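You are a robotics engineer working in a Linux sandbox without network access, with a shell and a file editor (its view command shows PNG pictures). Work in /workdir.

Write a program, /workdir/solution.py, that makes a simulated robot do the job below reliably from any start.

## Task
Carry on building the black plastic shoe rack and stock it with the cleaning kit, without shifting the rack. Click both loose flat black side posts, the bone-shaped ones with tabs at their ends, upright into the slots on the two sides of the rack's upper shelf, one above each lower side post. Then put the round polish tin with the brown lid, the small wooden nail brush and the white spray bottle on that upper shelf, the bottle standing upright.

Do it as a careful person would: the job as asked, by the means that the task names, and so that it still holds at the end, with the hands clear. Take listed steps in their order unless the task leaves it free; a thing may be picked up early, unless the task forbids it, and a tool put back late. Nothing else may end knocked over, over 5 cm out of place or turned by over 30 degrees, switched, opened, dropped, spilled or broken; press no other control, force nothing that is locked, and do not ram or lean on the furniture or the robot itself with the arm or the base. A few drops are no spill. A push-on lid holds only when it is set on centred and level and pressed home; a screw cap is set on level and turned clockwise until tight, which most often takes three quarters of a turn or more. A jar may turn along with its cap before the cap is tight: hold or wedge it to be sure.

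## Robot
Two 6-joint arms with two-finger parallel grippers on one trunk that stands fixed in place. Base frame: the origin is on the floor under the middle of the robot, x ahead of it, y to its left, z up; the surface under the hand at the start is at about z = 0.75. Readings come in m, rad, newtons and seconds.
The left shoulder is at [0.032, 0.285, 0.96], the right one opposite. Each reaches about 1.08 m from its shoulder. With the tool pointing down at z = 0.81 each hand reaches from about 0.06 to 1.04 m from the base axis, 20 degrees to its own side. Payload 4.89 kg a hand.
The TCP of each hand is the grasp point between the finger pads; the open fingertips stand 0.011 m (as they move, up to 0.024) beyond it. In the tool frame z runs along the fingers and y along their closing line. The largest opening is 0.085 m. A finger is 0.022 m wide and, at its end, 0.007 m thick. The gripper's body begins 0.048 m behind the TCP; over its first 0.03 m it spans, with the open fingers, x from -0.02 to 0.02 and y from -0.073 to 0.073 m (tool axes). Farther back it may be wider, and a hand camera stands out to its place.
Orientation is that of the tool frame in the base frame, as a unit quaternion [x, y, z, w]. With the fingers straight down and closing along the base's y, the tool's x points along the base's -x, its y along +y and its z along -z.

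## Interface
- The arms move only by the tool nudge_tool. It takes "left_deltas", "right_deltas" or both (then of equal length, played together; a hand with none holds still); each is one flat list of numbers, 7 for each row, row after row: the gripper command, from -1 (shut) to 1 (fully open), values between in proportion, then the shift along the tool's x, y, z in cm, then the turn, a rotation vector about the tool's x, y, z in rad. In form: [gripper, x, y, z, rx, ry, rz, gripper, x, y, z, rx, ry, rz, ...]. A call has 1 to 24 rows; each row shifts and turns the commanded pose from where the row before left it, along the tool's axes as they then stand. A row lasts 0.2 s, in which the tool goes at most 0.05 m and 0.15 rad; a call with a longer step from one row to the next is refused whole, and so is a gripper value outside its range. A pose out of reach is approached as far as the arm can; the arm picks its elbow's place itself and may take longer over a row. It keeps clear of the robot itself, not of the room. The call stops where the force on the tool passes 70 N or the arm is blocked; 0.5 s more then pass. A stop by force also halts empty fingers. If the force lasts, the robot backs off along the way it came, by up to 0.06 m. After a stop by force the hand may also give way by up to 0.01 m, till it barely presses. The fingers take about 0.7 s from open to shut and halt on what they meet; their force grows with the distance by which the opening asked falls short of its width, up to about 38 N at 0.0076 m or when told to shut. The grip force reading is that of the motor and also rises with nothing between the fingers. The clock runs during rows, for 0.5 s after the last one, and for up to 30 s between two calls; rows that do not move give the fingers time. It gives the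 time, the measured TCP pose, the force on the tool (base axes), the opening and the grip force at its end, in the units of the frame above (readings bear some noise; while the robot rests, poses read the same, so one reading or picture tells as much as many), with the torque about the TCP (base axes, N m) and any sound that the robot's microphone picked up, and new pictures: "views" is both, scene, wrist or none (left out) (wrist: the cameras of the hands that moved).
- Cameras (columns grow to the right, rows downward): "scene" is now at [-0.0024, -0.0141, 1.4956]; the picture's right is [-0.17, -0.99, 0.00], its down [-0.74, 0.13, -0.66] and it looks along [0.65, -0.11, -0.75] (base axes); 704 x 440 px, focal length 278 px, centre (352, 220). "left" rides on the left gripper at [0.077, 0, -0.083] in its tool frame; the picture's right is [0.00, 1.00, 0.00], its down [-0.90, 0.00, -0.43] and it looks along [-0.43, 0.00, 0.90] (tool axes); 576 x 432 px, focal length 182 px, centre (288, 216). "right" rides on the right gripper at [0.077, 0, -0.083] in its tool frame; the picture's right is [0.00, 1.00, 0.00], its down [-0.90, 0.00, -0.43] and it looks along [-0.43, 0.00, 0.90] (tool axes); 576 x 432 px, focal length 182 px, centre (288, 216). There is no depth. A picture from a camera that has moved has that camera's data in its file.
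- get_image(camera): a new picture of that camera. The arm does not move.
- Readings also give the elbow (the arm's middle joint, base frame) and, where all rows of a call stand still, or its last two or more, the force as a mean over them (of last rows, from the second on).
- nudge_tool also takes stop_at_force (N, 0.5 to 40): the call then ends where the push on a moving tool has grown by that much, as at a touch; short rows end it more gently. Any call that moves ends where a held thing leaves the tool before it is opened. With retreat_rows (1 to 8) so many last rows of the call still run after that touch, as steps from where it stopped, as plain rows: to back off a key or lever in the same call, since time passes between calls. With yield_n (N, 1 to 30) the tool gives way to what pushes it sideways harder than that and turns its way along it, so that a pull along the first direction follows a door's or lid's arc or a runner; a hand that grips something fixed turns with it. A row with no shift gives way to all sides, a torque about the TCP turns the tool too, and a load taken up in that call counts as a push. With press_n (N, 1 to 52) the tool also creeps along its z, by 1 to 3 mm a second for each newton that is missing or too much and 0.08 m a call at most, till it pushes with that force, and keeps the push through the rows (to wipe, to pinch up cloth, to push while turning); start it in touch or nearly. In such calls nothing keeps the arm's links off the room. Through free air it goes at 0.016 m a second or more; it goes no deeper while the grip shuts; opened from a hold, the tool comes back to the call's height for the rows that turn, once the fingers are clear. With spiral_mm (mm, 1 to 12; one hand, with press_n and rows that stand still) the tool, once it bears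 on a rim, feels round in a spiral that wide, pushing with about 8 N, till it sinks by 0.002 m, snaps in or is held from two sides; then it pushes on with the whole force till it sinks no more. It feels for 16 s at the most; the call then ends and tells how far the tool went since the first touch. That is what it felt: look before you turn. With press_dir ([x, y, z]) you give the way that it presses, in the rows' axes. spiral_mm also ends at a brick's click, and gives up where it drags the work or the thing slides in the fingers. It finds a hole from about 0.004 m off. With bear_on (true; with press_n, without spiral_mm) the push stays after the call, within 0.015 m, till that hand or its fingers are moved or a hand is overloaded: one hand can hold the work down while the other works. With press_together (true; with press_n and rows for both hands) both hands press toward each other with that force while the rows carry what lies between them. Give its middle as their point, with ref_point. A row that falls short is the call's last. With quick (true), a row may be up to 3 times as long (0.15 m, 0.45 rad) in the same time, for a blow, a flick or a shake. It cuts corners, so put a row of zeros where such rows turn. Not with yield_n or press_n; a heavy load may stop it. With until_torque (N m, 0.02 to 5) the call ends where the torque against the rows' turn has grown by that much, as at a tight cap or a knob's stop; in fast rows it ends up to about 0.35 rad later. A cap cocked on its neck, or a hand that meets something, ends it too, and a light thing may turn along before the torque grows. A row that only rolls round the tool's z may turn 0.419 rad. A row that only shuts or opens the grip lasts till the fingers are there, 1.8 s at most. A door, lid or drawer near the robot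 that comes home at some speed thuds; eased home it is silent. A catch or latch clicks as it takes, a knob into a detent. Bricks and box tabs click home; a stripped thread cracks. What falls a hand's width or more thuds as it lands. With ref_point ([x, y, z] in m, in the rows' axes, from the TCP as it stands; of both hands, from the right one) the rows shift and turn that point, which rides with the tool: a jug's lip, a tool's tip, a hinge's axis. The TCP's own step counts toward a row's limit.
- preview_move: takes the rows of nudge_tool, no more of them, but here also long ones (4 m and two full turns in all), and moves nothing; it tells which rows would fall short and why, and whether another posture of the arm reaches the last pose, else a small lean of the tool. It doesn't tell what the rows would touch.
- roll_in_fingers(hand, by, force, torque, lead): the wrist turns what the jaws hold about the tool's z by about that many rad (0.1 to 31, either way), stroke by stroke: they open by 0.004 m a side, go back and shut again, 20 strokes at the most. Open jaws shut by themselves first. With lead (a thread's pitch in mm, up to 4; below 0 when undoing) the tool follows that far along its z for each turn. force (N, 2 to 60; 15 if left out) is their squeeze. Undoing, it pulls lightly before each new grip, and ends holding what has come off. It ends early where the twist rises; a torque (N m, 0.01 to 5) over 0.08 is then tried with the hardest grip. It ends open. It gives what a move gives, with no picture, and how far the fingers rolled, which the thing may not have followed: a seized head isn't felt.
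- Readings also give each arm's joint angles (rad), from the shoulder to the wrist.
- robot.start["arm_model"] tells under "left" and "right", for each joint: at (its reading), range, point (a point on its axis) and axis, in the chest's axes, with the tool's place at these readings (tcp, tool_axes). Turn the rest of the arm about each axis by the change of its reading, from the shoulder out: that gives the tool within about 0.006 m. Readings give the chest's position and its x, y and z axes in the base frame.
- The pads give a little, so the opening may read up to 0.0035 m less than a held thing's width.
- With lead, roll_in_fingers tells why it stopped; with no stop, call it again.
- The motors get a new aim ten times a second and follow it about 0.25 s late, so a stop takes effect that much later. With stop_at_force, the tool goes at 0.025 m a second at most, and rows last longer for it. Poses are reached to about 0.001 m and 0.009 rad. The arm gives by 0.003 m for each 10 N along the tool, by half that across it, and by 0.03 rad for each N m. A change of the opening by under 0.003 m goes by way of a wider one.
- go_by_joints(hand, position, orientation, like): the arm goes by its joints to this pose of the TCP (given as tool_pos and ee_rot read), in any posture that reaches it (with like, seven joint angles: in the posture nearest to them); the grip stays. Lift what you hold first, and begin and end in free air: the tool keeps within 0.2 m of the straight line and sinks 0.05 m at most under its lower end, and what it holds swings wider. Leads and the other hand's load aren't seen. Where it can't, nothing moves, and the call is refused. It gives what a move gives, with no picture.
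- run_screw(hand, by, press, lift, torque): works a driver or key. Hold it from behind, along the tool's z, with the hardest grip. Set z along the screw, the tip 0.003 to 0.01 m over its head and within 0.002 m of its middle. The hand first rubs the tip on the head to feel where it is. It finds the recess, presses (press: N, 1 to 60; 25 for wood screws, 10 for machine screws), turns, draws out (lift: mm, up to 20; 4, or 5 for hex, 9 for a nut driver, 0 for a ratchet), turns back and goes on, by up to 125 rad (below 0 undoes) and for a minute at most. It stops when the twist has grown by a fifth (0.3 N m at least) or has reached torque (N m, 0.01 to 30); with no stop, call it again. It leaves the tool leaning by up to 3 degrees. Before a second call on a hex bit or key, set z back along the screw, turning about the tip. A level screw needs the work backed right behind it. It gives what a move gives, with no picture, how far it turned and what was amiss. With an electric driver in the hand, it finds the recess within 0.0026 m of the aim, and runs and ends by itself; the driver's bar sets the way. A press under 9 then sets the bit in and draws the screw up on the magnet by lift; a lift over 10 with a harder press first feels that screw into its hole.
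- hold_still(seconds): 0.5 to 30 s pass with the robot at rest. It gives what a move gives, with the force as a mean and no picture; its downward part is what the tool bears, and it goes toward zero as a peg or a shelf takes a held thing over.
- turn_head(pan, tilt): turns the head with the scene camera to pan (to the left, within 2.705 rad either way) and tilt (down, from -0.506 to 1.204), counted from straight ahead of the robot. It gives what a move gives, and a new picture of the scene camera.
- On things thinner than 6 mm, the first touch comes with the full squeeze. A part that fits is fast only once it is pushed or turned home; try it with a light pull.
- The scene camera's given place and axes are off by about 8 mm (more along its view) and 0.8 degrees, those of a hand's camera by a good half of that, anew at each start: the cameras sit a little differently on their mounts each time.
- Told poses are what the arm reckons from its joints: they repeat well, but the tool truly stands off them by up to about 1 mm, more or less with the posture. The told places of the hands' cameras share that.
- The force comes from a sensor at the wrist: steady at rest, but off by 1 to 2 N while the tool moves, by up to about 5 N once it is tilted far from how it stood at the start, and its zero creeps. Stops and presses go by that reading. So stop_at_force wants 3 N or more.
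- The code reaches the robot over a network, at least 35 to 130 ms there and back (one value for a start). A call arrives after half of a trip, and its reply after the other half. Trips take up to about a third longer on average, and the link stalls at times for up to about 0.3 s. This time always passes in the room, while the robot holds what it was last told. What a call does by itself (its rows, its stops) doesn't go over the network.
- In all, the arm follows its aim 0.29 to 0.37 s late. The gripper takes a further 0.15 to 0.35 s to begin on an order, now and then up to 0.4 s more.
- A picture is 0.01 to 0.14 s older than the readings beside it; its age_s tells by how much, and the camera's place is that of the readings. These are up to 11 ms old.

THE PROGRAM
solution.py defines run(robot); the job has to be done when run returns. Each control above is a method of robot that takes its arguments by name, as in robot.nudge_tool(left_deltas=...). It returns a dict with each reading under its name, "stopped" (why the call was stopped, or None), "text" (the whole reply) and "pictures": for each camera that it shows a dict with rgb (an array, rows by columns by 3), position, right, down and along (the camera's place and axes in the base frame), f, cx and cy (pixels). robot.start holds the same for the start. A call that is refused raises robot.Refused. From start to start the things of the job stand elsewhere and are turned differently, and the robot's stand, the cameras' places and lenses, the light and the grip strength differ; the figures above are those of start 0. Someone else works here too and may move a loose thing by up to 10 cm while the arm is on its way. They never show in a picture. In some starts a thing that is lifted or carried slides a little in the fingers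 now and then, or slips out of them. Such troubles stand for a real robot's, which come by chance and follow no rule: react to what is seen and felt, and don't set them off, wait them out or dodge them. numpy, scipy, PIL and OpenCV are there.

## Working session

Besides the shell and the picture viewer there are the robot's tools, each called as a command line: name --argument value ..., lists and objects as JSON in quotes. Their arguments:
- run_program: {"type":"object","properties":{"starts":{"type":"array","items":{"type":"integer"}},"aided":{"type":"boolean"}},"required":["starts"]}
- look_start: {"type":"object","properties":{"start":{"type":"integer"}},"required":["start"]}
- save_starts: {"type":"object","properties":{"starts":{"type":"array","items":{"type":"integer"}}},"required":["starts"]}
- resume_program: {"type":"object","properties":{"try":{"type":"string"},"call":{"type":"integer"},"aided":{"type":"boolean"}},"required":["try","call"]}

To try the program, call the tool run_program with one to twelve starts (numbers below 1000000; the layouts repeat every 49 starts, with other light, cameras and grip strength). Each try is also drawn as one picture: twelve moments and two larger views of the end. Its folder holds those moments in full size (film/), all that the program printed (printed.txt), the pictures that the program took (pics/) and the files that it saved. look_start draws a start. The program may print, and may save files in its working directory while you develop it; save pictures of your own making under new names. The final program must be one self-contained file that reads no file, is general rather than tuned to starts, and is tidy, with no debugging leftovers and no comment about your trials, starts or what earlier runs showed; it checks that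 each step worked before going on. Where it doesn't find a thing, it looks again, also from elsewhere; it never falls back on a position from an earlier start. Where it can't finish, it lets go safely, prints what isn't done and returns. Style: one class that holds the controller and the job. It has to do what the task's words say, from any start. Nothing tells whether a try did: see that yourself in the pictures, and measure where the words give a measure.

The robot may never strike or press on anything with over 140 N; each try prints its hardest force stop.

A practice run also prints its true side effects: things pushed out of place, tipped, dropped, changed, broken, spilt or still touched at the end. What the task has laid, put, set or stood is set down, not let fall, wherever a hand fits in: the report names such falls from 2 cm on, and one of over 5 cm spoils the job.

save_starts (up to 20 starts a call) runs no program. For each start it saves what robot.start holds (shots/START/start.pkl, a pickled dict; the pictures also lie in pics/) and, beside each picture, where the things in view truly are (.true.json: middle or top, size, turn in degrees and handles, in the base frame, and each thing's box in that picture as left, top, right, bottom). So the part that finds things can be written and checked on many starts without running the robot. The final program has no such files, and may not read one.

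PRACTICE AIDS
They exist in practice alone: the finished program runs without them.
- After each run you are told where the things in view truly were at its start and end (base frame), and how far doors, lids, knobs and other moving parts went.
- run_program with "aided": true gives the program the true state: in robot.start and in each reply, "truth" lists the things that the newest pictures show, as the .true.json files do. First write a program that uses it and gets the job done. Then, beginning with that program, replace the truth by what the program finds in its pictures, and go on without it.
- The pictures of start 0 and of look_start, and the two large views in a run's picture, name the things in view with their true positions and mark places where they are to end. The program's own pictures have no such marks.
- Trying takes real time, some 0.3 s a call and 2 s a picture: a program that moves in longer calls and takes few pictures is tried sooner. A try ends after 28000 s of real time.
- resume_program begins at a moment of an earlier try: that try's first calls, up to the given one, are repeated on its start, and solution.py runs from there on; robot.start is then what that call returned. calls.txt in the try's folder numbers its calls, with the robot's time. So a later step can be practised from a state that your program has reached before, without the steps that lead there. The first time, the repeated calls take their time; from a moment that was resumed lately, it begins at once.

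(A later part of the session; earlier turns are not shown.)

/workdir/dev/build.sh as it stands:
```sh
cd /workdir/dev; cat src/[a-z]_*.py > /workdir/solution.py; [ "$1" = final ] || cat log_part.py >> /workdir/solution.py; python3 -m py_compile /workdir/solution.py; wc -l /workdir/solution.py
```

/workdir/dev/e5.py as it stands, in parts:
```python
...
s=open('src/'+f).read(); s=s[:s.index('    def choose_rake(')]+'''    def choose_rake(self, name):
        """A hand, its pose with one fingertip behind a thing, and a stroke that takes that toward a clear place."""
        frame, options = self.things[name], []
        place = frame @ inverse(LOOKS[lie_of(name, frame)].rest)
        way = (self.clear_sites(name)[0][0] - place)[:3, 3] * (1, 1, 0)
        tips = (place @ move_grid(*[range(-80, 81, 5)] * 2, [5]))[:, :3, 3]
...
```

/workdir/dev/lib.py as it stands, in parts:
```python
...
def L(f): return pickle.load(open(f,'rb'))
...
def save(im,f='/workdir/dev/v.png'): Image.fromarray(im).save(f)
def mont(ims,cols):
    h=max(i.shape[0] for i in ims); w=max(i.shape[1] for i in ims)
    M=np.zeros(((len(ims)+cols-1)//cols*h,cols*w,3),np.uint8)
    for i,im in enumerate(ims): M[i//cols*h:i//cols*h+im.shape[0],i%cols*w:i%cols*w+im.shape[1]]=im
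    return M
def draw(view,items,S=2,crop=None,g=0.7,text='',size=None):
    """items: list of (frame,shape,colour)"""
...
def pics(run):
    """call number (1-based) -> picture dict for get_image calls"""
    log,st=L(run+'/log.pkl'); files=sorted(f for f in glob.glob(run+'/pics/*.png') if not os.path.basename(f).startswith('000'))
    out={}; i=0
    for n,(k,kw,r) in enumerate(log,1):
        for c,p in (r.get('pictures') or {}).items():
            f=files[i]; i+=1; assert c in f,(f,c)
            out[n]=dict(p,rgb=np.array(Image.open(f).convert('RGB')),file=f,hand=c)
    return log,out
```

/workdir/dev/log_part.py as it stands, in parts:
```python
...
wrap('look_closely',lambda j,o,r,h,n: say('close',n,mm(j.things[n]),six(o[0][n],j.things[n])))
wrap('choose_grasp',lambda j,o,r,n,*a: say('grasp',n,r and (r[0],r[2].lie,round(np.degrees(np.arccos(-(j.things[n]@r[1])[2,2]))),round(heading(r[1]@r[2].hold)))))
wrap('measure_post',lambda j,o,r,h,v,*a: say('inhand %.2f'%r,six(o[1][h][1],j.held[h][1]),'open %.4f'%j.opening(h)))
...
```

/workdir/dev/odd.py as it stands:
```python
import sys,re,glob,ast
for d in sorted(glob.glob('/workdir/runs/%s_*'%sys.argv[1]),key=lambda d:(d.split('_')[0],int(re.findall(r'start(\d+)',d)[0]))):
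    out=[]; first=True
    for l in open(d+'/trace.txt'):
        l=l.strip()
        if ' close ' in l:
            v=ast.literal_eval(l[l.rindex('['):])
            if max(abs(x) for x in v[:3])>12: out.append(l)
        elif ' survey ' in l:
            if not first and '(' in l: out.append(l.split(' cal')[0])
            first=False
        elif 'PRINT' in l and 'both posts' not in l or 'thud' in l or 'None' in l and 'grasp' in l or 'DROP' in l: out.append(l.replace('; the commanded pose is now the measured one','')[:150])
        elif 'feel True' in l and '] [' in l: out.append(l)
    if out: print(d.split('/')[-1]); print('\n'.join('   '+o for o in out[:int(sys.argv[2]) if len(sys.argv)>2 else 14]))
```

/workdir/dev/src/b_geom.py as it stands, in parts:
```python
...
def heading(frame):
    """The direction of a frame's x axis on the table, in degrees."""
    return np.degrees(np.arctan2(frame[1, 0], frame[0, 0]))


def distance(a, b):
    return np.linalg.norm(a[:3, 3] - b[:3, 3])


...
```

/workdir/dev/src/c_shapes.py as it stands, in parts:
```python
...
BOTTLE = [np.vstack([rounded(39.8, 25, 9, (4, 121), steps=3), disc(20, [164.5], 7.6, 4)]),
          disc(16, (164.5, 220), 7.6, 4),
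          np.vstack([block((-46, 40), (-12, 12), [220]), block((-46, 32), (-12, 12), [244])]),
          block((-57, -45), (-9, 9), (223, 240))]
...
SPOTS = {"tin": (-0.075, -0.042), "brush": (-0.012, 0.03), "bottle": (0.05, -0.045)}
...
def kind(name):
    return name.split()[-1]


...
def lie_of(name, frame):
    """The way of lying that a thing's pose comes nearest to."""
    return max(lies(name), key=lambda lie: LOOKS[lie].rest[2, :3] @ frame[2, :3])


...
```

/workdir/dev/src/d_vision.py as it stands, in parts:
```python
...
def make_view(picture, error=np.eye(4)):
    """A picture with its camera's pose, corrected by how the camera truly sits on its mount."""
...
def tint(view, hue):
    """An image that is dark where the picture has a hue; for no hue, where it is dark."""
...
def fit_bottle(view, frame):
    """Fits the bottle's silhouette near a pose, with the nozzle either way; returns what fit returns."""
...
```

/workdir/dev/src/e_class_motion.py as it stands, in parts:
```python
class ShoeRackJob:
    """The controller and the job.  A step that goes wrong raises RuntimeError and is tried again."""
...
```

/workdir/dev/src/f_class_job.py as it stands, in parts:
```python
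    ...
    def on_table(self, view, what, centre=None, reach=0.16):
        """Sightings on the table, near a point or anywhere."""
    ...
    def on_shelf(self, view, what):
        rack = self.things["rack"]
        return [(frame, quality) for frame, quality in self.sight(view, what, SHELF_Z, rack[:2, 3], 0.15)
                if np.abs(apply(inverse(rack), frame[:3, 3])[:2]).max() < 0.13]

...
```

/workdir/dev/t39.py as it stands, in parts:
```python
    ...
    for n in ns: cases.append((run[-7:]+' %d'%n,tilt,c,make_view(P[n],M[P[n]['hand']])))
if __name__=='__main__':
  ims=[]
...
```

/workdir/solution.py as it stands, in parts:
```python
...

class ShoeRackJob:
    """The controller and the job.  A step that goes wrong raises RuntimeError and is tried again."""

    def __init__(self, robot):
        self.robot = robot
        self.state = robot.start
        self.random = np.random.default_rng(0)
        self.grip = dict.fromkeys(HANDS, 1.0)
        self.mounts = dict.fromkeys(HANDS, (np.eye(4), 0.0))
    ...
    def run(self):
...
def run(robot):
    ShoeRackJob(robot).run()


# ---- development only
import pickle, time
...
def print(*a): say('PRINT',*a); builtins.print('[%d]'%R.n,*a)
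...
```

```bash
cd /workdir; sed -i 's/np.arccos(-(j.things\[n\]@r\[1\])\[2,2\])/np.arccos(np.clip(-(j.things[n]@r[1])[2,2],-1,1))/' dev/log_part.py; python3 dev/odd.py 023 20; grep -h "cpu" runs/023_*/trace.txt | tr '\n' ' '; cat runs/023_start62/trace.txt | cut -c1-400
```

```text
023_start44
   [29 65s] survey bottle(431.0 -69.3 750.0 | -126.9)
023_start46
   [30 66s] survey bottle(597.2 117.8 750.0 | -168.6)
   [72 170s] survey bottle(595.5 127.7 750.0 | 19.0)
023_start56
   [94 246s] survey bottle(566.4 -102.6 750.0 | -95.6)
023_start62
   [4 7s] grasp left post None
023_start97
   [71 169s] grasp brush None
   [71 169s] grasp brush None
   [79 203s] survey brush(976.4 254.6 750.0 | 112.6)
   [79 203s] grasp brush None
   [79 203s] grasp brush None
   [87 235s] survey brush(971.1 213.5 750.0 | 136.3)
[54 121s] cpu 25 [105 258s] cpu 45 [106 268s] cpu 47 [109 264s] cpu 45 [106 258s] cpu 48 [72 177s] cpu 33 [111 290s] cpu 47 [107 270s] cpu 47 [111 265s] cpu 48 [4 7s] cpu 8 [105 264s] cpu 46 [123 325s] cpu 74 [4 7s] survey rack(888.6 -130.0 915.0 | 1.7) tin(719.0 319.7 750.0 | 0.2) brush(731.8 217.2 750.0 | 5.2) bottle(726.4 45.3 750.0 | -152.1) left post(537.7 193.9 752.6 | -20.3) right post(534.0 -365.2 752.6 | 13.1) cal [0.74, 0.86]
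[4 7s] grasp left post None
[4 7s] grasp left post ('left', 'post', 18, 0)
[4 7s] cpu 8
```

```bash
cd /workdir/dev; sh build.sh
```

```text
1294 /workdir/solution.py
```

run_program --starts '[93,103,111,51,53,55,57,59,61,63,65,66]'

```text
start 93: the program ran to its end; ended at 311 s after 122 calls; force stops 0; side effects: none; picture: runs/024_start93/film.png
truly, at the start (base frame, m): middle rack shelf middle [0.792, -0.077, 0.906], turned -88.0 degrees; brown shoe polish tin middle [0.62, 0.37, 0.76], turned -90.0 degrees; middle rack shelf top [0.792, -0.077, 0.915], turned -88.0 degrees; nail brush middle [0.66, 0.278, 0.767], turned -7.0 degrees; shoe cleaner spray bottle middle [0.425, -0.076, 0.872], turned 52.0 degrees; spray trigger middle [0.409, -0.097, 0.948], turned to -0.0 degrees (shut 0.0, open 20.0); lower side post middle [0.741, -0.2, 0.832], turned -88.0 degrees
truly, at the end (base frame, m): middle rack shelf middle [0.791, -0.076, 0.906], turned -88.0 degrees; brown shoe polish tin middle [0.718, -0.12, 0.925], turned 93.0 degrees; middle rack shelf top [0.791, -0.076, 0.915], turned -88.0 degrees; nail brush middle [0.778, -0.032, 0.932], turned 122.0 degrees; shoe cleaner spray bottle middle [0.849, -0.114, 1.037], turned -148.0 degrees; loose side post middle [0.74, -0.199, 0.98], turned -88.0 degrees; brown polish lid middle [0.718, -0.12, 0.934], turned 93.0 degrees
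truly, parts that move: spray trigger turns from 0 (shut) to 20 (open) degrees: -0 at the start, -0 to -0 on the way, -0 at the end
[79] the brush slipped out of the fingers
[122] both posts are clicked in and the kit is on the shelf

start 103: the program ran to its end; ended at 391 s after 150 calls; force stops 0; side effects: none; picture: runs/024_start103/film.png
truly, at the start (base frame, m): middle rack shelf middle [0.792, -0.077, 0.906], turned -88.0 degrees; brown shoe polish tin middle [0.62, 0.37, 0.76], turned -90.0 degrees; middle rack shelf top [0.792, -0.077, 0.915], turned -88.0 degrees; nail brush middle [0.721, 0.361, 0.767], turned -67.0 degrees; shoe cleaner spray bottle middle [0.56, -0.1, 0.872], turned -74.0 degrees; spray trigger middle [0.552, -0.075, 0.948], turned to -0.0 degrees (shut 0.0, open 20.0); lower side post middle [0.741, -0.2, 0.832], turned -88.0 degrees
truly, at the end (base frame, m): middle rack shelf middle [0.792, -0.077, 0.906], turned -88.0 degrees; brown shoe polish tin middle [0.719, -0.121, 0.925], turned 166.0 degrees; middle rack shelf top [0.792, -0.077, 0.915], turned -88.0 degrees; nail brush middle [0.793, -0.031, 0.932], turned 122.0 degrees; shoe cleaner spray bottle middle [0.851, -0.116, 1.037], turned -148.0 degrees; loose side post middle [0.741, -0.199, 0.98], turned -88.0 degrees; brown polish lid middle [0.719, -0.121, 0.934], turned 166.0 degrees
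truly, parts that move: spray trigger turns from 0 (shut) to 20 (open) degrees: -0 at the start, -0 to -0 on the way, -0 at the end
[80] the brush slipped out of the fingers
[96] the brush slipped out of the fingers
[150] both posts are clicked in and the kit is on the shelf

start 111: the program ran to its end; ended at 358 s after 133 calls; force stops 0; side effects: none; picture: runs/024_start111/film.png
truly, at the start (base frame, m): middle rack shelf middle [0.892, -0.127, 0.906], turned -88.0 degrees; brown shoe polish tin middle [0.72, 0.32, 0.76], turned -90.0 degrees; middle rack shelf top [0.892, -0.127, 0.915], turned -88.0 degrees; nail brush middle [0.732, 0.218, 0.767], turned -176.0 degrees; shoe cleaner spray bottle middle [0.724, 0.062, 0.872], turned -154.0 degrees; spray trigger middle [0.747, 0.073, 0.948], turned to -0.0 degrees (shut 0.0, open 20.0); loose side post middle [0.537, -0.365, 0.754], turned 110.0 degrees; lower side post middle [0.841, -0.25, 0.832], turned -88.0 degrees
truly, at the end (base frame, m): middle rack shelf middle [0.89, -0.127, 0.906], turned -88.0 degrees; brown shoe polish tin middle [0.818, -0.171, 0.925], turned -2.0 degrees; middle rack shelf top [0.89, -0.127, 0.915], turned -88.0 degrees; nail brush middle [0.88, -0.098, 0.932], turned -179.0 degrees; shoe cleaner spray bottle middle [0.942, -0.169, 1.037], turned 17.0 degrees; loose side post middle [0.84, -0.25, 0.98], turned -89.0 degrees
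truly, parts that move: spray trigger turns from 0 (shut) to 20 (open) degrees: -0 at the start, -0 to -0 on the way, -0 at the end
[112] the bottle slipped out of the fingers
[133] both posts are clicked in and the kit is on the shelf

start 51: the program ran to its end; ended at 272 s after 107 calls; force stops 0; side effects: none; picture: runs/024_start51/film.png
truly, at the start (base frame, m): middle rack shelf middle [0.842, -0.077, 0.906], turned -88.0 degrees; brown shoe polish tin middle [0.67, 0.37, 0.76], turned -90.0 degrees; middle rack shelf top [0.842, -0.077, 0.915], turned -88.0 degrees; nail brush middle [0.806, 0.195, 0.767], turned 144.0 degrees; shoe cleaner spray bottle middle [0.571, -0.092, 0.872], turned 27.0 degrees; spray trigger middle [0.548, -0.104, 0.948], turned to -0.0 degrees (shut 0.0, open 20.0); loose side post middle [0.487, -0.315, 0.754], turned 110.0 degrees; lower side post middle [0.791, -0.2, 0.832], turned -88.0 degrees
truly, at the end (base frame, m): middle rack shelf middle [0.843, -0.077, 0.906], turned -88.0 degrees; brown shoe polish tin middle [0.767, -0.121, 0.925], turned -147.0 degrees; middle rack shelf top [0.843, -0.077, 0.915], turned -88.0 degrees; nail brush middle [0.846, -0.048, 0.932], turned -13.0 degrees; shoe cleaner spray bottle middle [0.89, -0.136, 1.037], turned 2.0 degrees; loose side post middle [0.793, -0.2, 0.98], turned -88.0 degrees
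truly, parts that move: spray trigger turns from 0 (shut) to 20 (open) degrees: -0 at the start, -0 to -0 on the way, -0 at the end
[107] both posts are clicked in and the kit is on the shelf

start 53: the program ran to its end; ended at 268 s after 106 calls; force stops 0; side effects: none; picture: runs/024_start53/film.png
truly, at the start (base frame, m): middle rack shelf middle [0.842, -0.127, 0.906], turned -88.0 degrees; brown shoe polish tin middle [0.67, 0.32, 0.76], turned -90.0 degrees; middle rack shelf top [0.842, -0.127, 0.915], turned -88.0 degrees; nail brush middle [0.842, 0.313, 0.767], turned 33.0 degrees; shoe cleaner spray bottle middle [0.58, -0.182, 0.872], turned -37.0 degrees; spray trigger middle [0.559, -0.166, 0.948], turned to -0.0 degrees (shut 0.0, open 20.0)
truly, at the end (base frame, m): middle rack shelf middle [0.842, -0.127, 0.906], turned -88.0 degrees; brown shoe polish tin middle [0.767, -0.171, 0.925], turned -148.0 degrees; middle rack shelf top [0.842, -0.127, 0.915], turned -88.0 degrees; nail brush middle [0.827, -0.097, 0.932], turned -13.0 degrees; shoe cleaner spray bottle middle [0.888, -0.17, 1.037], turned 32.0 degrees; loose side post middle [0.791, -0.25, 0.98], turned -88.0 degrees; brown polish lid middle [0.767, -0.171, 0.934], turned -148.0 degrees
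truly, parts that move: spray trigger turns from 0 (shut) to 20 (open) degrees: -0 at the start, -0 to -0 on the way, -0 at the end
[106] both posts are clicked in and the kit is on the shelf

start 55: the program ran to its end; ended at 264 s after 110 calls; force stops 0; side effects: none; picture: runs/024_start55/film.png
truly, at the start (base frame, m): middle rack shelf middle [0.842, -0.077, 0.906], turned -88.0 degrees; brown shoe polish tin middle [0.67, 0.37, 0.76], turned -90.0 degrees; middle rack shelf top [0.842, -0.077, 0.915], turned -88.0 degrees; nail brush middle [0.745, 0.254, 0.767], turned -9.0 degrees; shoe cleaner spray bottle middle [0.541, -0.009, 0.872], turned 76.0 degrees; spray trigger middle [0.535, -0.035, 0.948], turned to -0.0 degrees (shut 0.0, open 20.0); lower side post middle [0.791, -0.2, 0.832], turned -88.0 degrees; loose side post middle [0.489, 0.243, 0.754], turned -80.0 degrees; loose side post middle [0.487, -0.315, 0.754], turned 110.0 degrees
truly, at the end (base frame, m): middle rack shelf middle [0.842, -0.077, 0.906], turned -88.0 degrees; brown shoe polish tin middle [0.769, -0.122, 0.925], turned -149.0 degrees; middle rack shelf top [0.842, -0.077, 0.915], turned -88.0 degrees; nail brush middle [0.829, -0.048, 0.932], turned 2.0 degrees; shoe cleaner spray bottle middle [0.889, -0.123, 1.037], turned 16.0 degrees; loose side post middle [0.792, -0.2, 0.98], turned -88.0 degrees
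truly, parts that move: spray trigger turns from 0 (shut) to 20 (open) degrees: -0 at the start, -0 to -0 on the way, -0 at the end
[110] both posts are clicked in and the kit is on the shelf

start 57: the program ran to its end; ended at 288 s after 116 calls; force stops 0; side effects: none; picture: runs/024_start57/film.png
truly, at the start (base frame, m): middle rack shelf middle [0.792, -0.077, 0.906], turned -88.0 degrees; brown shoe polish tin middle [0.62, 0.37, 0.76], turned -90.0 degrees; middle rack shelf top [0.792, -0.077, 0.915], turned -88.0 degrees; nail brush middle [0.656, 0.201, 0.767], turned 88.0 degrees; shoe cleaner spray bottle middle [0.521, -0.062, 0.872], turned -110.0 degrees; spray trigger middle [0.53, -0.037, 0.948], turned to -0.0 degrees (shut 0.0, open 20.0)
truly, at the end (base frame, m): middle rack shelf middle [0.792, -0.078, 0.906], turned -88.0 degrees; brown shoe polish tin middle [0.719, -0.121, 0.925], turned 167.0 degrees; middle rack shelf top [0.792, -0.078, 0.915], turned -88.0 degrees; nail brush middle [0.782, -0.033, 0.932], turned 122.0 degrees; shoe cleaner spray bottle middle [0.859, -0.112, 1.037], turned -148.0 degrees; loose side post middle [0.742, -0.201, 0.98], turned -88.0 degrees; brown polish lid middle [0.719, -0.121, 0.934], turned 167.0 degrees
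truly, parts that move: spray trigger turns from 0 (shut) to 20 (open) degrees: -0 at the start, -0 to -0 on the way, -0 at the end
[95] the bottle is not where it was
[116] both posts are clicked in and the kit is on the shelf

start 59: the program ran to its end; ended at 266 s after 106 calls; force stops 0; side effects: none; picture: runs/024_start59/film.png
truly, at the start (base frame, m): middle rack shelf middle [0.842, -0.077, 0.906], turned -88.0 degrees; brown shoe polish tin middle [0.67, 0.37, 0.76], turned -90.0 degrees; middle rack shelf top [0.842, -0.077, 0.915], turned -88.0 degrees; nail brush middle [0.804, 0.121, 0.767], turned -94.0 degrees; shoe cleaner spray bottle middle [0.371, -0.001, 0.872], turned -70.0 degrees; spray trigger middle [0.362, 0.024, 0.948], turned to -0.0 degrees (shut 0.0, open 20.0); loose side post middle [0.489, 0.243, 0.754], turned -80.0 degrees
truly, at the end (base frame, m): middle rack shelf middle [0.842, -0.077, 0.906], turned -88.0 degrees; brown shoe polish tin middle [0.769, -0.121, 0.925], turned -150.0 degrees; middle rack shelf top [0.842, -0.077, 0.915], turned -88.0 degrees; nail brush middle [0.828, -0.047, 0.932], turned 2.0 degrees; shoe cleaner spray bottle middle [0.891, -0.121, 1.037], turned 17.0 degrees; loose side post middle [0.792, -0.2, 0.98], turned -88.0 degrees
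truly, parts that move: spray trigger turns from 0 (shut) to 20 (open) degrees: -0 at the start, -0 to -0 on the way, -0 at the end
[106] both posts are clicked in and the kit is on the shelf

start 61: the program ran to its end; ended at 730 s after 280 calls; force stops 0; side effects: none; picture: runs/024_start61/film.png
truly, at the start (base frame, m): middle rack shelf middle [0.792, -0.027, 0.906], turned -88.0 degrees; brown shoe polish tin middle [0.62, 0.42, 0.76], turned -90.0 degrees; middle rack shelf top [0.792, -0.027, 0.915], turned -88.0 degrees; nail brush middle [0.642, 0.242, 0.767], turned -21.0 degrees; shoe cleaner spray bottle middle [0.451, -0.146, 0.872], turned 158.0 degrees; spray trigger middle [0.475, -0.156, 0.948], turned to -0.0 degrees (shut 0.0, open 20.0)
truly, at the end (base frame, m): middle rack shelf middle [0.791, -0.027, 0.906], turned -88.0 degrees; brown shoe polish tin middle [0.716, -0.069, 0.925], turned 122.0 degrees; middle rack shelf top [0.791, -0.027, 0.915], turned -88.0 degrees; nail brush middle [0.642, 0.242, 0.767], turned -21.0 degrees; shoe cleaner spray bottle middle [0.451, -0.146, 0.872], turned 158.0 degrees; spray trigger middle [0.475, -0.156, 0.948], turned to -0.0 degrees (shut 0.0, open 20.0); loose side post middle [0.741, -0.15, 0.98], turned -87.0 degrees; loose side post middle [0.733, 0.092, 0.98], turned -89.0 degrees
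truly, parts that move: spray trigger turns from 0 (shut) to 20 (open) degrees: -0 at the start, -0 to -0 on the way, -0 at the end
[73] the tin is not where it was
[96] the tin is not where it was
[119] the tin is not where it was
[141] the tin is not where it was
[163] the tin is not where it was
[186] the tin is not where it was
[209] the tin is not where it was
[232] the tin is not where it was
[254] the tin is not where it was
[277] the tin is not where it was
[280] not done: tin, brush, bottle

start 63: the program ran to its end; ended at 263 s after 106 calls; force stops 0; side effects: none; picture: runs/024_start63/film.png
truly, at the start (base frame, m): middle rack shelf middle [0.842, -0.077, 0.906], turned -88.0 degrees; brown shoe polish tin middle [0.67, 0.37, 0.76], turned -90.0 degrees; middle rack shelf top [0.842, -0.077, 0.915], turned -88.0 degrees; nail brush middle [0.875, 0.179, 0.767], turned -21.0 degrees; shoe cleaner spray bottle middle [0.543, 0.037, 0.872], turned 74.0 degrees; spray trigger middle [0.535, 0.011, 0.948], turned to -0.0 degrees (shut 0.0, open 20.0); loose side post middle [0.489, 0.243, 0.754], turned -80.0 degrees
truly, at the end (base frame, m): middle rack shelf middle [0.843, -0.078, 0.906], turned -88.0 degrees; brown shoe polish tin middle [0.769, -0.122, 0.925], turned -150.0 degrees; middle rack shelf top [0.843, -0.078, 0.915], turned -88.0 degrees; nail brush middle [0.829, -0.049, 0.932], turned 2.0 degrees; shoe cleaner spray bottle middle [0.891, -0.122, 1.037], turned 17.0 degrees; loose side post middle [0.793, -0.201, 0.98], turned -87.0 degrees
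truly, parts that move: spray trigger turns from 0 (shut) to 20 (open) degrees: -0 at the start, -0 to -0 on the way, -0 at the end
[106] both posts are clicked in and the kit is on the shelf

start 65: the program ran to its end; ended at 315 s after 125 calls; force stops 0; side effects: none; picture: runs/024_start65/film.png
truly, at the start (base frame, m): middle rack shelf middle [0.892, -0.127, 0.906], turned -88.0 degrees; brown shoe polish tin middle [0.72, 0.32, 0.76], turned -90.0 degrees; middle rack shelf top [0.892, -0.127, 0.915], turned -88.0 degrees; nail brush middle [0.978, 0.253, 0.767], turned 7.0 degrees; shoe cleaner spray bottle middle [0.437, -0.033, 0.872], turned -112.0 degrees; spray trigger middle [0.447, -0.009, 0.948], turned to -0.0 degrees (shut 0.0, open 20.0)
truly, at the end (base frame, m): middle rack shelf middle [0.892, -0.126, 0.906], turned -88.0 degrees; brown shoe polish tin middle [0.819, -0.171, 0.925], turned 139.0 degrees; middle rack shelf top [0.892, -0.126, 0.915], turned -88.0 degrees; nail brush middle [0.879, -0.097, 0.932], turned -13.0 degrees; shoe cleaner spray bottle middle [0.951, -0.166, 1.037], turned -148.0 degrees; loose side post middle [0.842, -0.249, 0.98], turned -88.0 degrees
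truly, parts that move: spray trigger turns from 0 (shut) to 20 (open) degrees: -0 at the start, -0 to -0 on the way, -0 at the end
[100] the bottle slipped out of the fingers
[125] both posts are clicked in and the kit is on the shelf

start 66: the program ran to its end; ended at 283 s after 108 calls; force stops 0; side effects: none; picture: runs/024_start66/film.png
truly, at the start (base frame, m): middle rack shelf middle [0.842, -0.127, 0.906], turned -88.0 degrees; brown shoe polish tin middle [0.67, 0.32, 0.76], turned -90.0 degrees; middle rack shelf top [0.842, -0.127, 0.915], turned -88.0 degrees; nail brush middle [0.759, 0.336, 0.767], turned 103.0 degrees; shoe cleaner spray bottle middle [0.434, -0.204, 0.872], turned 135.0 degrees; spray trigger middle [0.453, -0.223, 0.948], turned to -0.0 degrees (shut 0.0, open 20.0); loose side post middle [0.489, 0.193, 0.754], turned -80.0 degrees
truly, at the end (base frame, m): middle rack shelf middle [0.842, -0.127, 0.906], turned -88.0 degrees; brown shoe polish tin middle [0.77, -0.17, 0.925], turned -152.0 degrees; middle rack shelf top [0.842, -0.127, 0.915], turned -88.0 degrees; nail brush middle [0.828, -0.096, 0.932], turned -13.0 degrees; shoe cleaner spray bottle middle [0.887, -0.173, 1.037], turned 32.0 degrees; loose side post middle [0.791, -0.25, 0.98], turned -88.0 degrees; brown polish lid middle [0.77, -0.17, 0.934], turned -152.0 degrees
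truly, parts that move: spray trigger turns from 0 (shut) to 20 (open) degrees: -0 at the start, -0 to -0 on the way, -0 at the end
[108] both posts are clicked in and the kit is on the shelf
```

```bash
cd /workdir; sed -n '/grasp tin/,$p' runs/024_start61/trace.txt | cut -c1-170 | head -24; cat > dev/t42.py <<'E'
from lib import *
log,P=pics('/workdir/runs/024_start61')
ims=[]
for n in (73,96):
    v=make_view(P[n]); ims+= [np.uint8(np.clip(v['rgb'],0,255)), np.dstack([np.uint8(np.clip(tint(v,27),0,255))]*3)]
save(mont(ims,2))
E
cd dev; python3 t42.py
```

```text
[54 127s] grasp tin ('left', 'tin', 0, 0)
[56 138s] close tin (621.0 419.6 750.0 | 2.7) [-0.6, 0.8, 0.0, 0.0, 0.0, 2.1]
[59 144s] feel False [-0.5, -0.0, 0.6] 
[64 164s]    !  stopped in row 23 (left hand): the force on the tool changed by as much as was asked; the commanded pose now lies on the row's line, as far along as the t
[64 164s] feel True [0.9, 0.2, -12.1] (716.4 -70.4 915.1 | -103.1)
[64 164s] let go (716.4 -70.4 915.1 | -103.1) open 0.0776 [0.5, 0.0, 1.0]
[68 170s] close tin (716.1 -70.5 915.0 | 178.7) [-0.8, -0.2, 0.0, 0.0, 0.0, -78.6]
[71 175s] survey tin(626.1 247.8 750.0 | 0.0) cal [0.88, 0.87]
[71 175s] grasp brush None
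[71 175s] grasp brush None
[71 175s] grasp brush ('left', 'brush', 0, 180)
[71 175s] grasp tin ('left', 'tin', 0, -15)
[73 188s] PRINT the tin is not where it was
[78 195s] survey tin(715.7 -69.9 915.0 | -0.3) cal [0.88, 0.87]
[78 195s] grasp tin ('left', 'tin', 0, -105)
[80 207s] close tin (716.3 -70.5 915.0 | 0.1) [0.6, -0.6, 0.0, 0.0, 0.0, 0.4]
[83 213s] feel False [0.2, -0.4, 0.6] 
[87 225s]    !  stopped in row 24 (left hand): the force on the tool changed by as much as was asked; the commanded pose now lies on the row's line, as far along as the t
[87 225s] feel True [-0.4, 0.8, -11.9] (716.8 -71.8 914.9 | -102.6)
[87 225s] let go (716.8 -71.8 914.9 | -102.6) open 0.0776 [0.3, 0.1, 0.2]
[91 230s] close tin (716.4 -72.2 915.0 | 177.8) [0.7, 0.6, 0.0, 0.0, 0.0, -79.4]
[94 236s] survey tin(627.3 247.6 750.0 | -0.0) cal [0.9, 0.87]
[94 236s] grasp brush None
[94 236s] grasp brush None
```

View /workdir/dev/v.png

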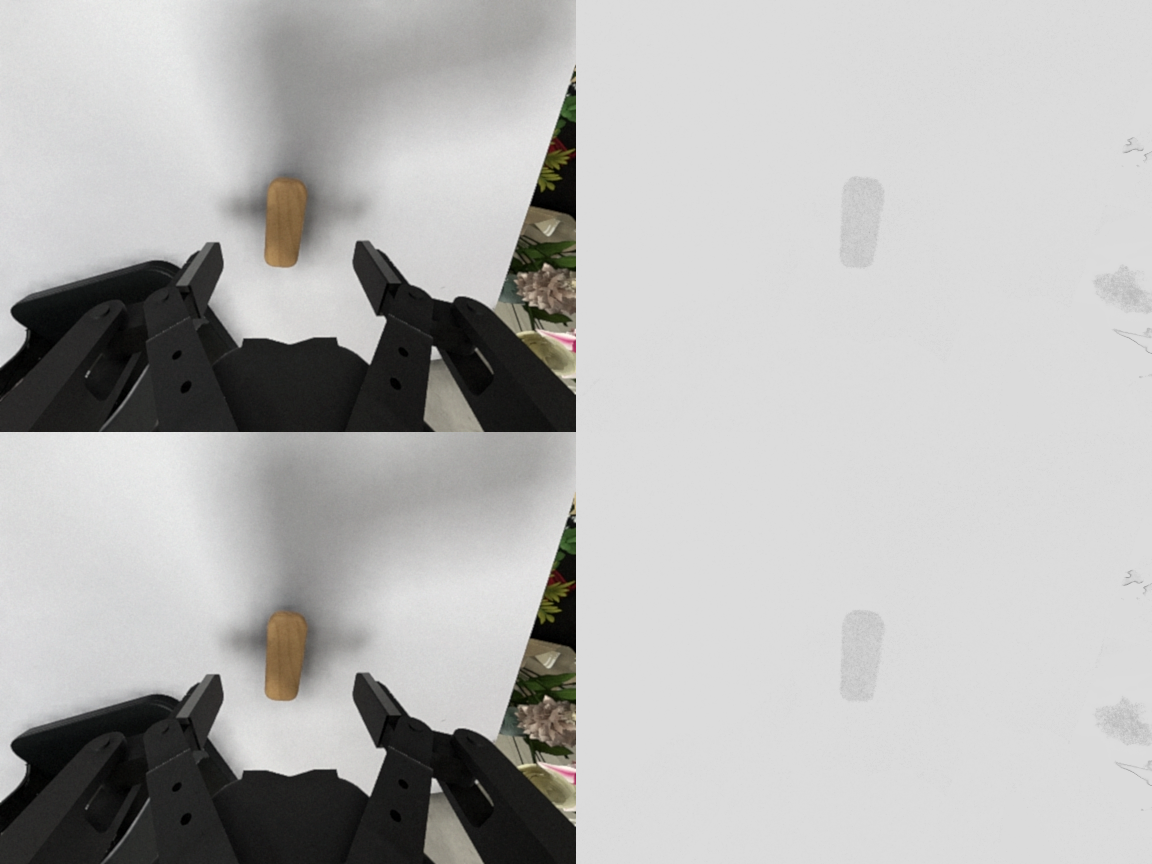

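```bash
cd /workdir/dev; cat > replay.py <<'E'
"""collects the views of every survey and close look of logged runs, with the job's state, by replaying the run's own solution.py"""
import sys,glob,pickle,os,numpy as np
from lib import pics,L
def replay(run):
    src=open(run+'/solution.py').read().split('# ---- development only')[0]
    G={}; exec(compile(src,'sol','exec'),G); G['print']=lambda *a:None
    log,P=pics(run); st=L(run+'/log.pkl')[1]
    class End(BaseException): pass
    class Rb:
        start=st; n=0
        class Refused(Exception): pass
        def __getattr__(s,k):
            def call(**kw):
                if s.n>=len(log) or log[s.n][0]!=k: raise End()
                r=dict(log[s.n][2]); s.n+=1
                if s.n in P: r['pictures']={P[s.n]['hand']:P[s.n]}
                return r
            return call
    rb=Rb(); J=G['ShoeRackJob']; j=J(rb); out=[]
    view=J.view
    def v(self,hand):
        r=view(self,hand); r['info']=dict(n=rb.n,file=P[rb.n]['file'],pic={k:x for k,x in P[rb.n].items() if k!='rgb'},mount=self.mounts[hand][0],hidden=np.packbits(r['hidden']>0)); return r
    J.view=v
    ts=J.take_stock
    def t(self,fresh,views,s):
        before=dict(things=dict(self.things),done=list(self.done),upset=set(self.upset),table=self.table)
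        r=ts(self,fresh,views,s); out.append(dict(kind='survey',n=rb.n,views=[x['info'] for x in views],before=before,things=dict(self.things),table=self.table,found=r)); return r
    J.take_stock=t
    lc=J.look_closely
    def l(self,hand,name):
        rec=dict(kind='close',name=name,old=self.things[name],before=dict(things=dict(self.things),done=list(self.done),upset=set(self.upset),table=self.table),new=None); out.append(rec)
        def v2(h): r=v(self,h); rec.update(views=[r['info']],n=rb.n); return r
        self.view=v2
        try: lc(self,hand,name); rec['new']=self.things[name]
        finally: del self.view
    J.look_closely=l
    try: j.run()
    except End: pass
    pickle.dump(out,open(run+'/views.pkl','wb')); return run,rb.n,len(log)
if __name__=='__main__':
    from multiprocessing import Pool
    runs=[r for a in sys.argv[1:] for r in sorted(glob.glob('/workdir/runs/%s_*'%a)) if not os.path.exists(r+'/views.pkl')]
    with Pool(2) as p:
        print(*[(os.path.basename(r),a,b) for r,a,b in p.imap(replay,runs) if a!=b])
E
export OMP_NUM_THREADS=1 OPENBLAS_NUM_THREADS=1; time timeout 570 python3 replay.py 023 024
```

```text
real	9m30.014s
user	0m0.346s
sys	0m0.069s
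```

```bash
cd /workdir/dev; ls /workdir/runs/02[34]*/views.pkl | wc -l; pgrep -fa replay; export OMP_NUM_THREADS=1 OPENBLAS_NUM_THREADS=1; time timeout 570 python3 replay.py 023 024
```

```text
20

real	3m45.141s
user	6m32.072s
sys	0m4.030s
```

```bash
cd /workdir/dev; cat > t43.py <<'E'
from lib import *
def load_view(info):
    v=make_view(dict(info['pic'],rgb=np.array(Image.open(info['file']).convert('RGB'))),info['mount'])
    v['hidden']=np.uint8(255*np.unpackbits(info['hidden']).reshape(v['hidden'].shape)); return v
class R: start={}
def mk(rec):
    j=ShoeRackJob(R()); b=rec['before']; j.things,j.done,j.upset,j.table=dict(b['things']),list(b['done']),set(b['upset']),b['table']; return j
def one(run):
    recs=L(run+'/views.pkl'); rows=[]
    conf=collections.defaultdict(list)
    for r in recs:
        if r['kind']=='close' and r['new'] is not None: conf[kind(r['name'])]+=[r['new'],r['old']]
    for r in recs:
        if r['kind']!='survey' or len(r['before']['done'])<2: continue
        j=mk(r); done=j.done
        for info in r['views'][-2:]:
            v=load_view(info)
            for what in SPOTS:
                for where,ss in (('table',j.on_table(v,what)),('shelf',j.on_shelf(v,what))):
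                    for F,q in ss:
                        d=min([distance(F,G) for G in conf[what]] or [-1])
                        rows.append((os.path.basename(run),info['n'],r['n'],what,lie_of(what,F),where,what in done,round(q,2),round(d*1000),np.round(F[:2,3],3).tolist()))
                if what in done: rows.append((os.path.basename(run),info['n'],r['n'],what,'','expected',True,0,0,0))
    return rows
if __name__=='__main__':
    from multiprocessing import Pool
    runs=[os.path.dirname(f) for f in sorted(glob.glob('/workdir/runs/*/views.pkl')) if 'start61' not in f or 1]
    with Pool(2) as p: rows=sum(p.map(one,runs,1),[])
    pickle.dump(rows,open('sight.pkl','wb'))
E
export OMP_NUM_THREADS=1 OPENBLAS_NUM_THREADS=1; time timeout 570 python3 t43.py; cat > t44.py <<'E'
import pickle,collections,numpy as np
rows=pickle.load(open('sight.pkl','rb'))
for what in ('tin','brush','bottle'):
  for where in ('table','shelf'):
    best={}
    for r in rows:
        if r[3]==what and r[5]==where and 0<=r[8]<45: best[r[0],r[2]]=max(best.get((r[0],r[2]),0),r[7])
    exp={(r[0],r[2]) for r in rows if r[3]==what and r[5]=='expected'}
    F=[r for r in rows if r[3]==what and r[5]==where and r[8]>=45]
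    print(what,where,'true n',len(best),np.percentile(list(best.values()) or [0],[0,5,25,50,100]).round(2),'missed',len(exp-set(best)) if where=='shelf' else '','of',len(exp),'false n',len(F),sorted({(r[7],r[0][4:],r[4]) for r in F})[::-1][:6])
E
python3 t44.py
```

```text
tin table true n 22 [1.85 1.99 2.54 2.72 3.11] missed  of 79 false n 29 [(np.float32(1.1), 'start61', 'tin'), (np.float32(1.06), 'start61', 'tin'), (np.float32(1.05), 'start61', 'tin'), (np.float32(1.0), 'start61', 'tin'), (np.float32(0.98), 'start61', 'tin'), (np.float32(0.97), 'start61', 'tin')]
tin shelf true n 88 [1.51 1.8  2.16 2.3  2.67] missed 0 of 79 false n 0 []
brush table true n 45 [0.68 1.4  1.89 2.1  2.73] missed  of 43 false n 0 []
brush shelf true n 36 [0.57 0.69 1.   1.15 2.3 ] missed 7 of 43 false n 0 []
bottle table true n 68 [0.61 0.74 1.13 1.88 2.67] missed  of 20 false n 6 [(np.float32(0.69), 'start111', 'flat bottle'), (np.float32(0.64), 'start111', 'flat bottle'), (np.float32(0.6), 'start111', 'flat bottle')]
bottle shelf true n 1 [0.35 0.35 0.35 0.35 0.35] missed 19 of 20 false n 0 []
real	1m56.670s
user	3m48.184s
sys	0m1.646s
```

```bash
cd /workdir; python3 dev/odd.py 024 9 | grep -v "^$" | cut -c1-170; for s in 111 103; do echo == $s; sed -n '/slipped/,$p' runs/024_start$s/trace.txt | grep -v "^\[[0-9]* [0-9]*s\]    !  stopped" | cut -c1-150 | head -32; done
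```

```text
024_start55
   [46 104s] feel True [9.9, -0.2, -2.4] [-16.2, -0.1, -0.6, 0.1, -0.1, 0.1]
024_start57
   [45 104s] feel True [9.2, 0.7, -2.8] [-15.6, 0.6, -0.2, 0.0, -0.1, 0.2]
   [95 239s] PRINT the bottle is not where it was
024_start61
   [71 175s] survey tin(626.1 247.8 750.0 | 0.0)
   [71 175s] grasp brush None
   [71 175s] grasp brush None
   [73 188s] PRINT the tin is not where it was
   [78 195s] survey tin(715.7 -69.9 915.0 | -0.3)
   [94 236s] survey tin(627.3 247.6 750.0 | -0.0)
   [94 236s] grasp brush None
   [94 236s] grasp brush None
   [96 249s] PRINT the tin is not where it was
024_start65
   [100 255s]    !  stopped in row 18 (right hand): the held thing left the tool heard: thud
   [100 255s] PRINT the bottle slipped out of the fingers
   [106 265s] survey bottle(598.3 -39.2 750.0 | -76.6)
024_start93
   [79 194s] PRINT the brush slipped out of the fingers
024_start103
   [80 204s]    !  stopped in row 14 (left hand): the held thing left the tool heard: thud
   [80 204s] PRINT the brush slipped out of the fingers
   [86 215s] survey brush(650.5 302.9 767.2 | -101.2 up 0.00 1.00 0.00)
   [88 227s] close brush (630.1 306.0 784.4 | -98.6 up 0.00 -0.00 -1.00) [0.9, 17.2, 20.6, 90.0, 2.0, -2.0]
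   [96 249s]    !  stopped in row 24 (left hand): the held thing left the tool heard: thud
   [96 249s] PRINT the brush slipped out of the fingers
   [101 255s] survey brush(563.1 354.5 784.4 | 2.7 up 0.00 0.00 -1.00)
024_start111
   [4 7s] grasp left post None
   [6 20s] close bottle (719.2 59.5 750.0 | -153.3) [0.7, -14.5, 0.0, 0.0, 0.0, -0.9]
   [112 307s] PRINT the bottle slipped out of the fingers
== 111
[112 307s] PRINT the bottle slipped out of the fingers
[117 314s] survey cal [0.85, 0.85]
[117 314s] grasp bottle ('right', 'bottle', 32, 180)
[119 325s] bottlefit 0.76 1.00
[119 325s] close bottle (626.4 -111.4 750.0 | 179.9) [5.5, 3.2, 0.0, 0.0, 0.0, 1.7]
[122 332s] feel False [-0.5, -0.4, -0.4] 
[126 347s] feel True [-6.4, 0.2, -9.9] (942.6 -168.5 914.8 | 16.9)
[126 347s] let go (942.6 -168.5 914.8 | 16.9) open 0.0253 [0.3, 1.5, -2.3]
[130 353s] bottlefit 0.89 1.00
[130 353s] close bottle (949.1 -167.1 915.0 | 16.8) [7.0, -0.0, 0.0, 0.0, 0.0, 0.0]
[133 358s] survey cal [0.85, 0.99]
[133 358s] PRINT both posts are clicked in and the kit is on the shelf
[133 358s] cpu 71
== 103
[80 204s] PRINT the brush slipped out of the fingers
[86 215s] survey brush(650.5 302.9 767.2 | -101.2 up 0.00 1.00 0.00) cal [0.85, 0.92]
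[86 215s] grasp brush ('left', 'sideways brush', 8, 0)
[88 227s] close brush (630.1 306.0 784.4 | -98.6 up 0.00 -0.00 -1.00) [0.9, 17.2, 20.6, 90.0, 2.0, -2.0]
[88 227s] grasp brush ('left', 'upturned brush', 8, 0)
[90 230s] close brush (630.2 306.5 784.4 | -98.9 up 0.00 -0.00 -1.00) [-0.5, -0.1, 0.0, 0.0, 0.0, 0.2]
[93 238s] feel False [-0.2, -0.5, -0.3] 
[96 249s] PRINT the brush slipped out of the fingers
[101 255s] survey brush(563.1 354.5 784.4 | 2.7 up 0.00 0.00 -1.00) cal [0.85, 0.92]
[101 255s] grasp brush ('left', 'upturned brush', 8, 0)
[103 266s] close brush (562.4 355.5 784.4 | 3.6 up 0.00 0.00 -1.00) [-0.6, -1.0, 0.0, 0.0, 0.0, -0.9]
[106 273s] feel False [0.1, -0.2, 0.3] 
[115 304s] feel False [0.3, -0.1, 0.4] 
[116 306s] let go (488.6 83.4 1118.4 | -69.0 up -0.18 0.82 0.54) open 0.0360 [2.6, 6.5, -2.5]
[124 333s] feel True [-4.7, -0.1, -11.0] (793.7 -31.2 914.9 | -58.3)
[124 333s] let go (793.7 -31.2 914.9 | -58.3) open 0.0356 [-0.1, 1.2, 0.6]
[128 339s] close brush (792.2 -30.1 915.0 | -57.8) [-2.3, -0.7, 0.0, 0.0, 0.0, 0.6]
[131 345s] survey cal [0.85, 0.92]
[131 345s] grasp bottle ('right', 'bottle', 20, 180)
[133 354s] bottlefit 0.84 1.00
[133 354s] close bottle (561.5 -108.1 750.0 | -73.2) [-0.4, -0.9, 0.0, 0.0, 0.0, 1.0]
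[136 361s] feel False [0.2, 0.6, -0.1] 
[141 378s] feel True [-6.0, 0.3, -16.1] (843.3 -121.0 920.2 | 31.9)
[142 379s] feel True [-6.1, 0.3, -16.1] (843.4 -120.8 920.2 | 31.8)
[143 380s] feel True [-6.2, 0.3, -16.1] (842.9 -120.5 920.2 | 31.8)
[143 380s] let go (842.9 -120.5 920.2 | 31.8) open 0.0248 [0.6, 0.8, -1.4]
[147 386s] bottlefit 0.89 1.00
[147 386s] close bottle (844.7 -119.3 915.0 | 31.3) [1.5, 0.3, 0.0, 0.0, 0.0, -0.3]
[150 391s] survey cal [0.85, 0.92]
[150 391s] PRINT both posts are clicked in and the kit is on the shelf
[150 391s] cpu 68
```

```bash
cd /workdir; grep -h bottlefit runs/02[034]_*/trace.txt | awk '{print $4}' | sort -n | head -12 | tr '\n' ' '; echo; sed -n '/grasp bottle/,$p' runs/024_start57/trace.txt | cut -c1-150 | head -9; grep -h "survey.*bottle" runs/024_start57/trace.txt | cut -c1-250; cd dev; cat > t45.py <<'E'
from t43 import *
recs=[r for r in L('/workdir/runs/024_start57/views.pkl') if r['kind']=='close' and r['name']=='bottle']
ims=[]
for r in recs[:2]:
    v=load_view(r['views'][0]); F,f,s=fit_bottle(v,r['old']); print(r['n'],r['old'][:3,3],heading(r['old']),F[:3,3],heading(F),f,s)
    ims.append(draw(v,[(r['old'],BOTTLE,(0,0,255)),(F,BOTTLE,(255,0,0))],crop='auto',size=560,g=1.3))
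save(mont(ims,2))
E
python3 t45.py
```

```text
0.51 0.68 0.72 0.73 0.73 0.75 0.75 0.75 0.76 0.76 0.77 0.78 
[93 229s] grasp bottle ('right', 'bottle', 20, 180)
[95 239s] bottlefit 0.51 1.00
[95 239s] PRINT the bottle is not where it was
[100 245s] survey cal [0.92, 0.91]
[100 245s] grasp bottle ('right', 'bottle', 20, 180)
[102 255s] bottlefit 0.75 1.00
[102 255s] close bottle (517.0 -77.1 750.0 | -108.7) [7.1, 1.4, 0.0, 0.0, 0.0, 0.1]
[105 261s] feel False [0.1, -0.1, -0.1] 
[109 277s]    !  stopped in row 23 (right hand): the force on the tool changed by as much as was asked; the commanded pose now lies on the row's line,
[4 7s] survey rack(794.9 -78.4 915.0 | 1.8) tin(621.7 368.1 750.0 | -0.6) brush(658.2 197.8 750.0 | 87.1) bottle(518.7 -72.8 750.0 | -109.3) left post(439.8 242.0 752.6 | -20.6) right post(438.2 -316.2 752.6 | 13.2) cal [0.74, 0.91]
95 [ 0.518 -0.07   0.75 ] -108.80381251635394 [ 0.513 -0.086  0.75 ] -102.41983840010487 0.5061094164848328 1.0
102 [ 0.518 -0.07   0.75 ] -108.81649255078302 [ 0.517 -0.077  0.75 ] -108.724684358484 0.7547571659088135 1.0
```

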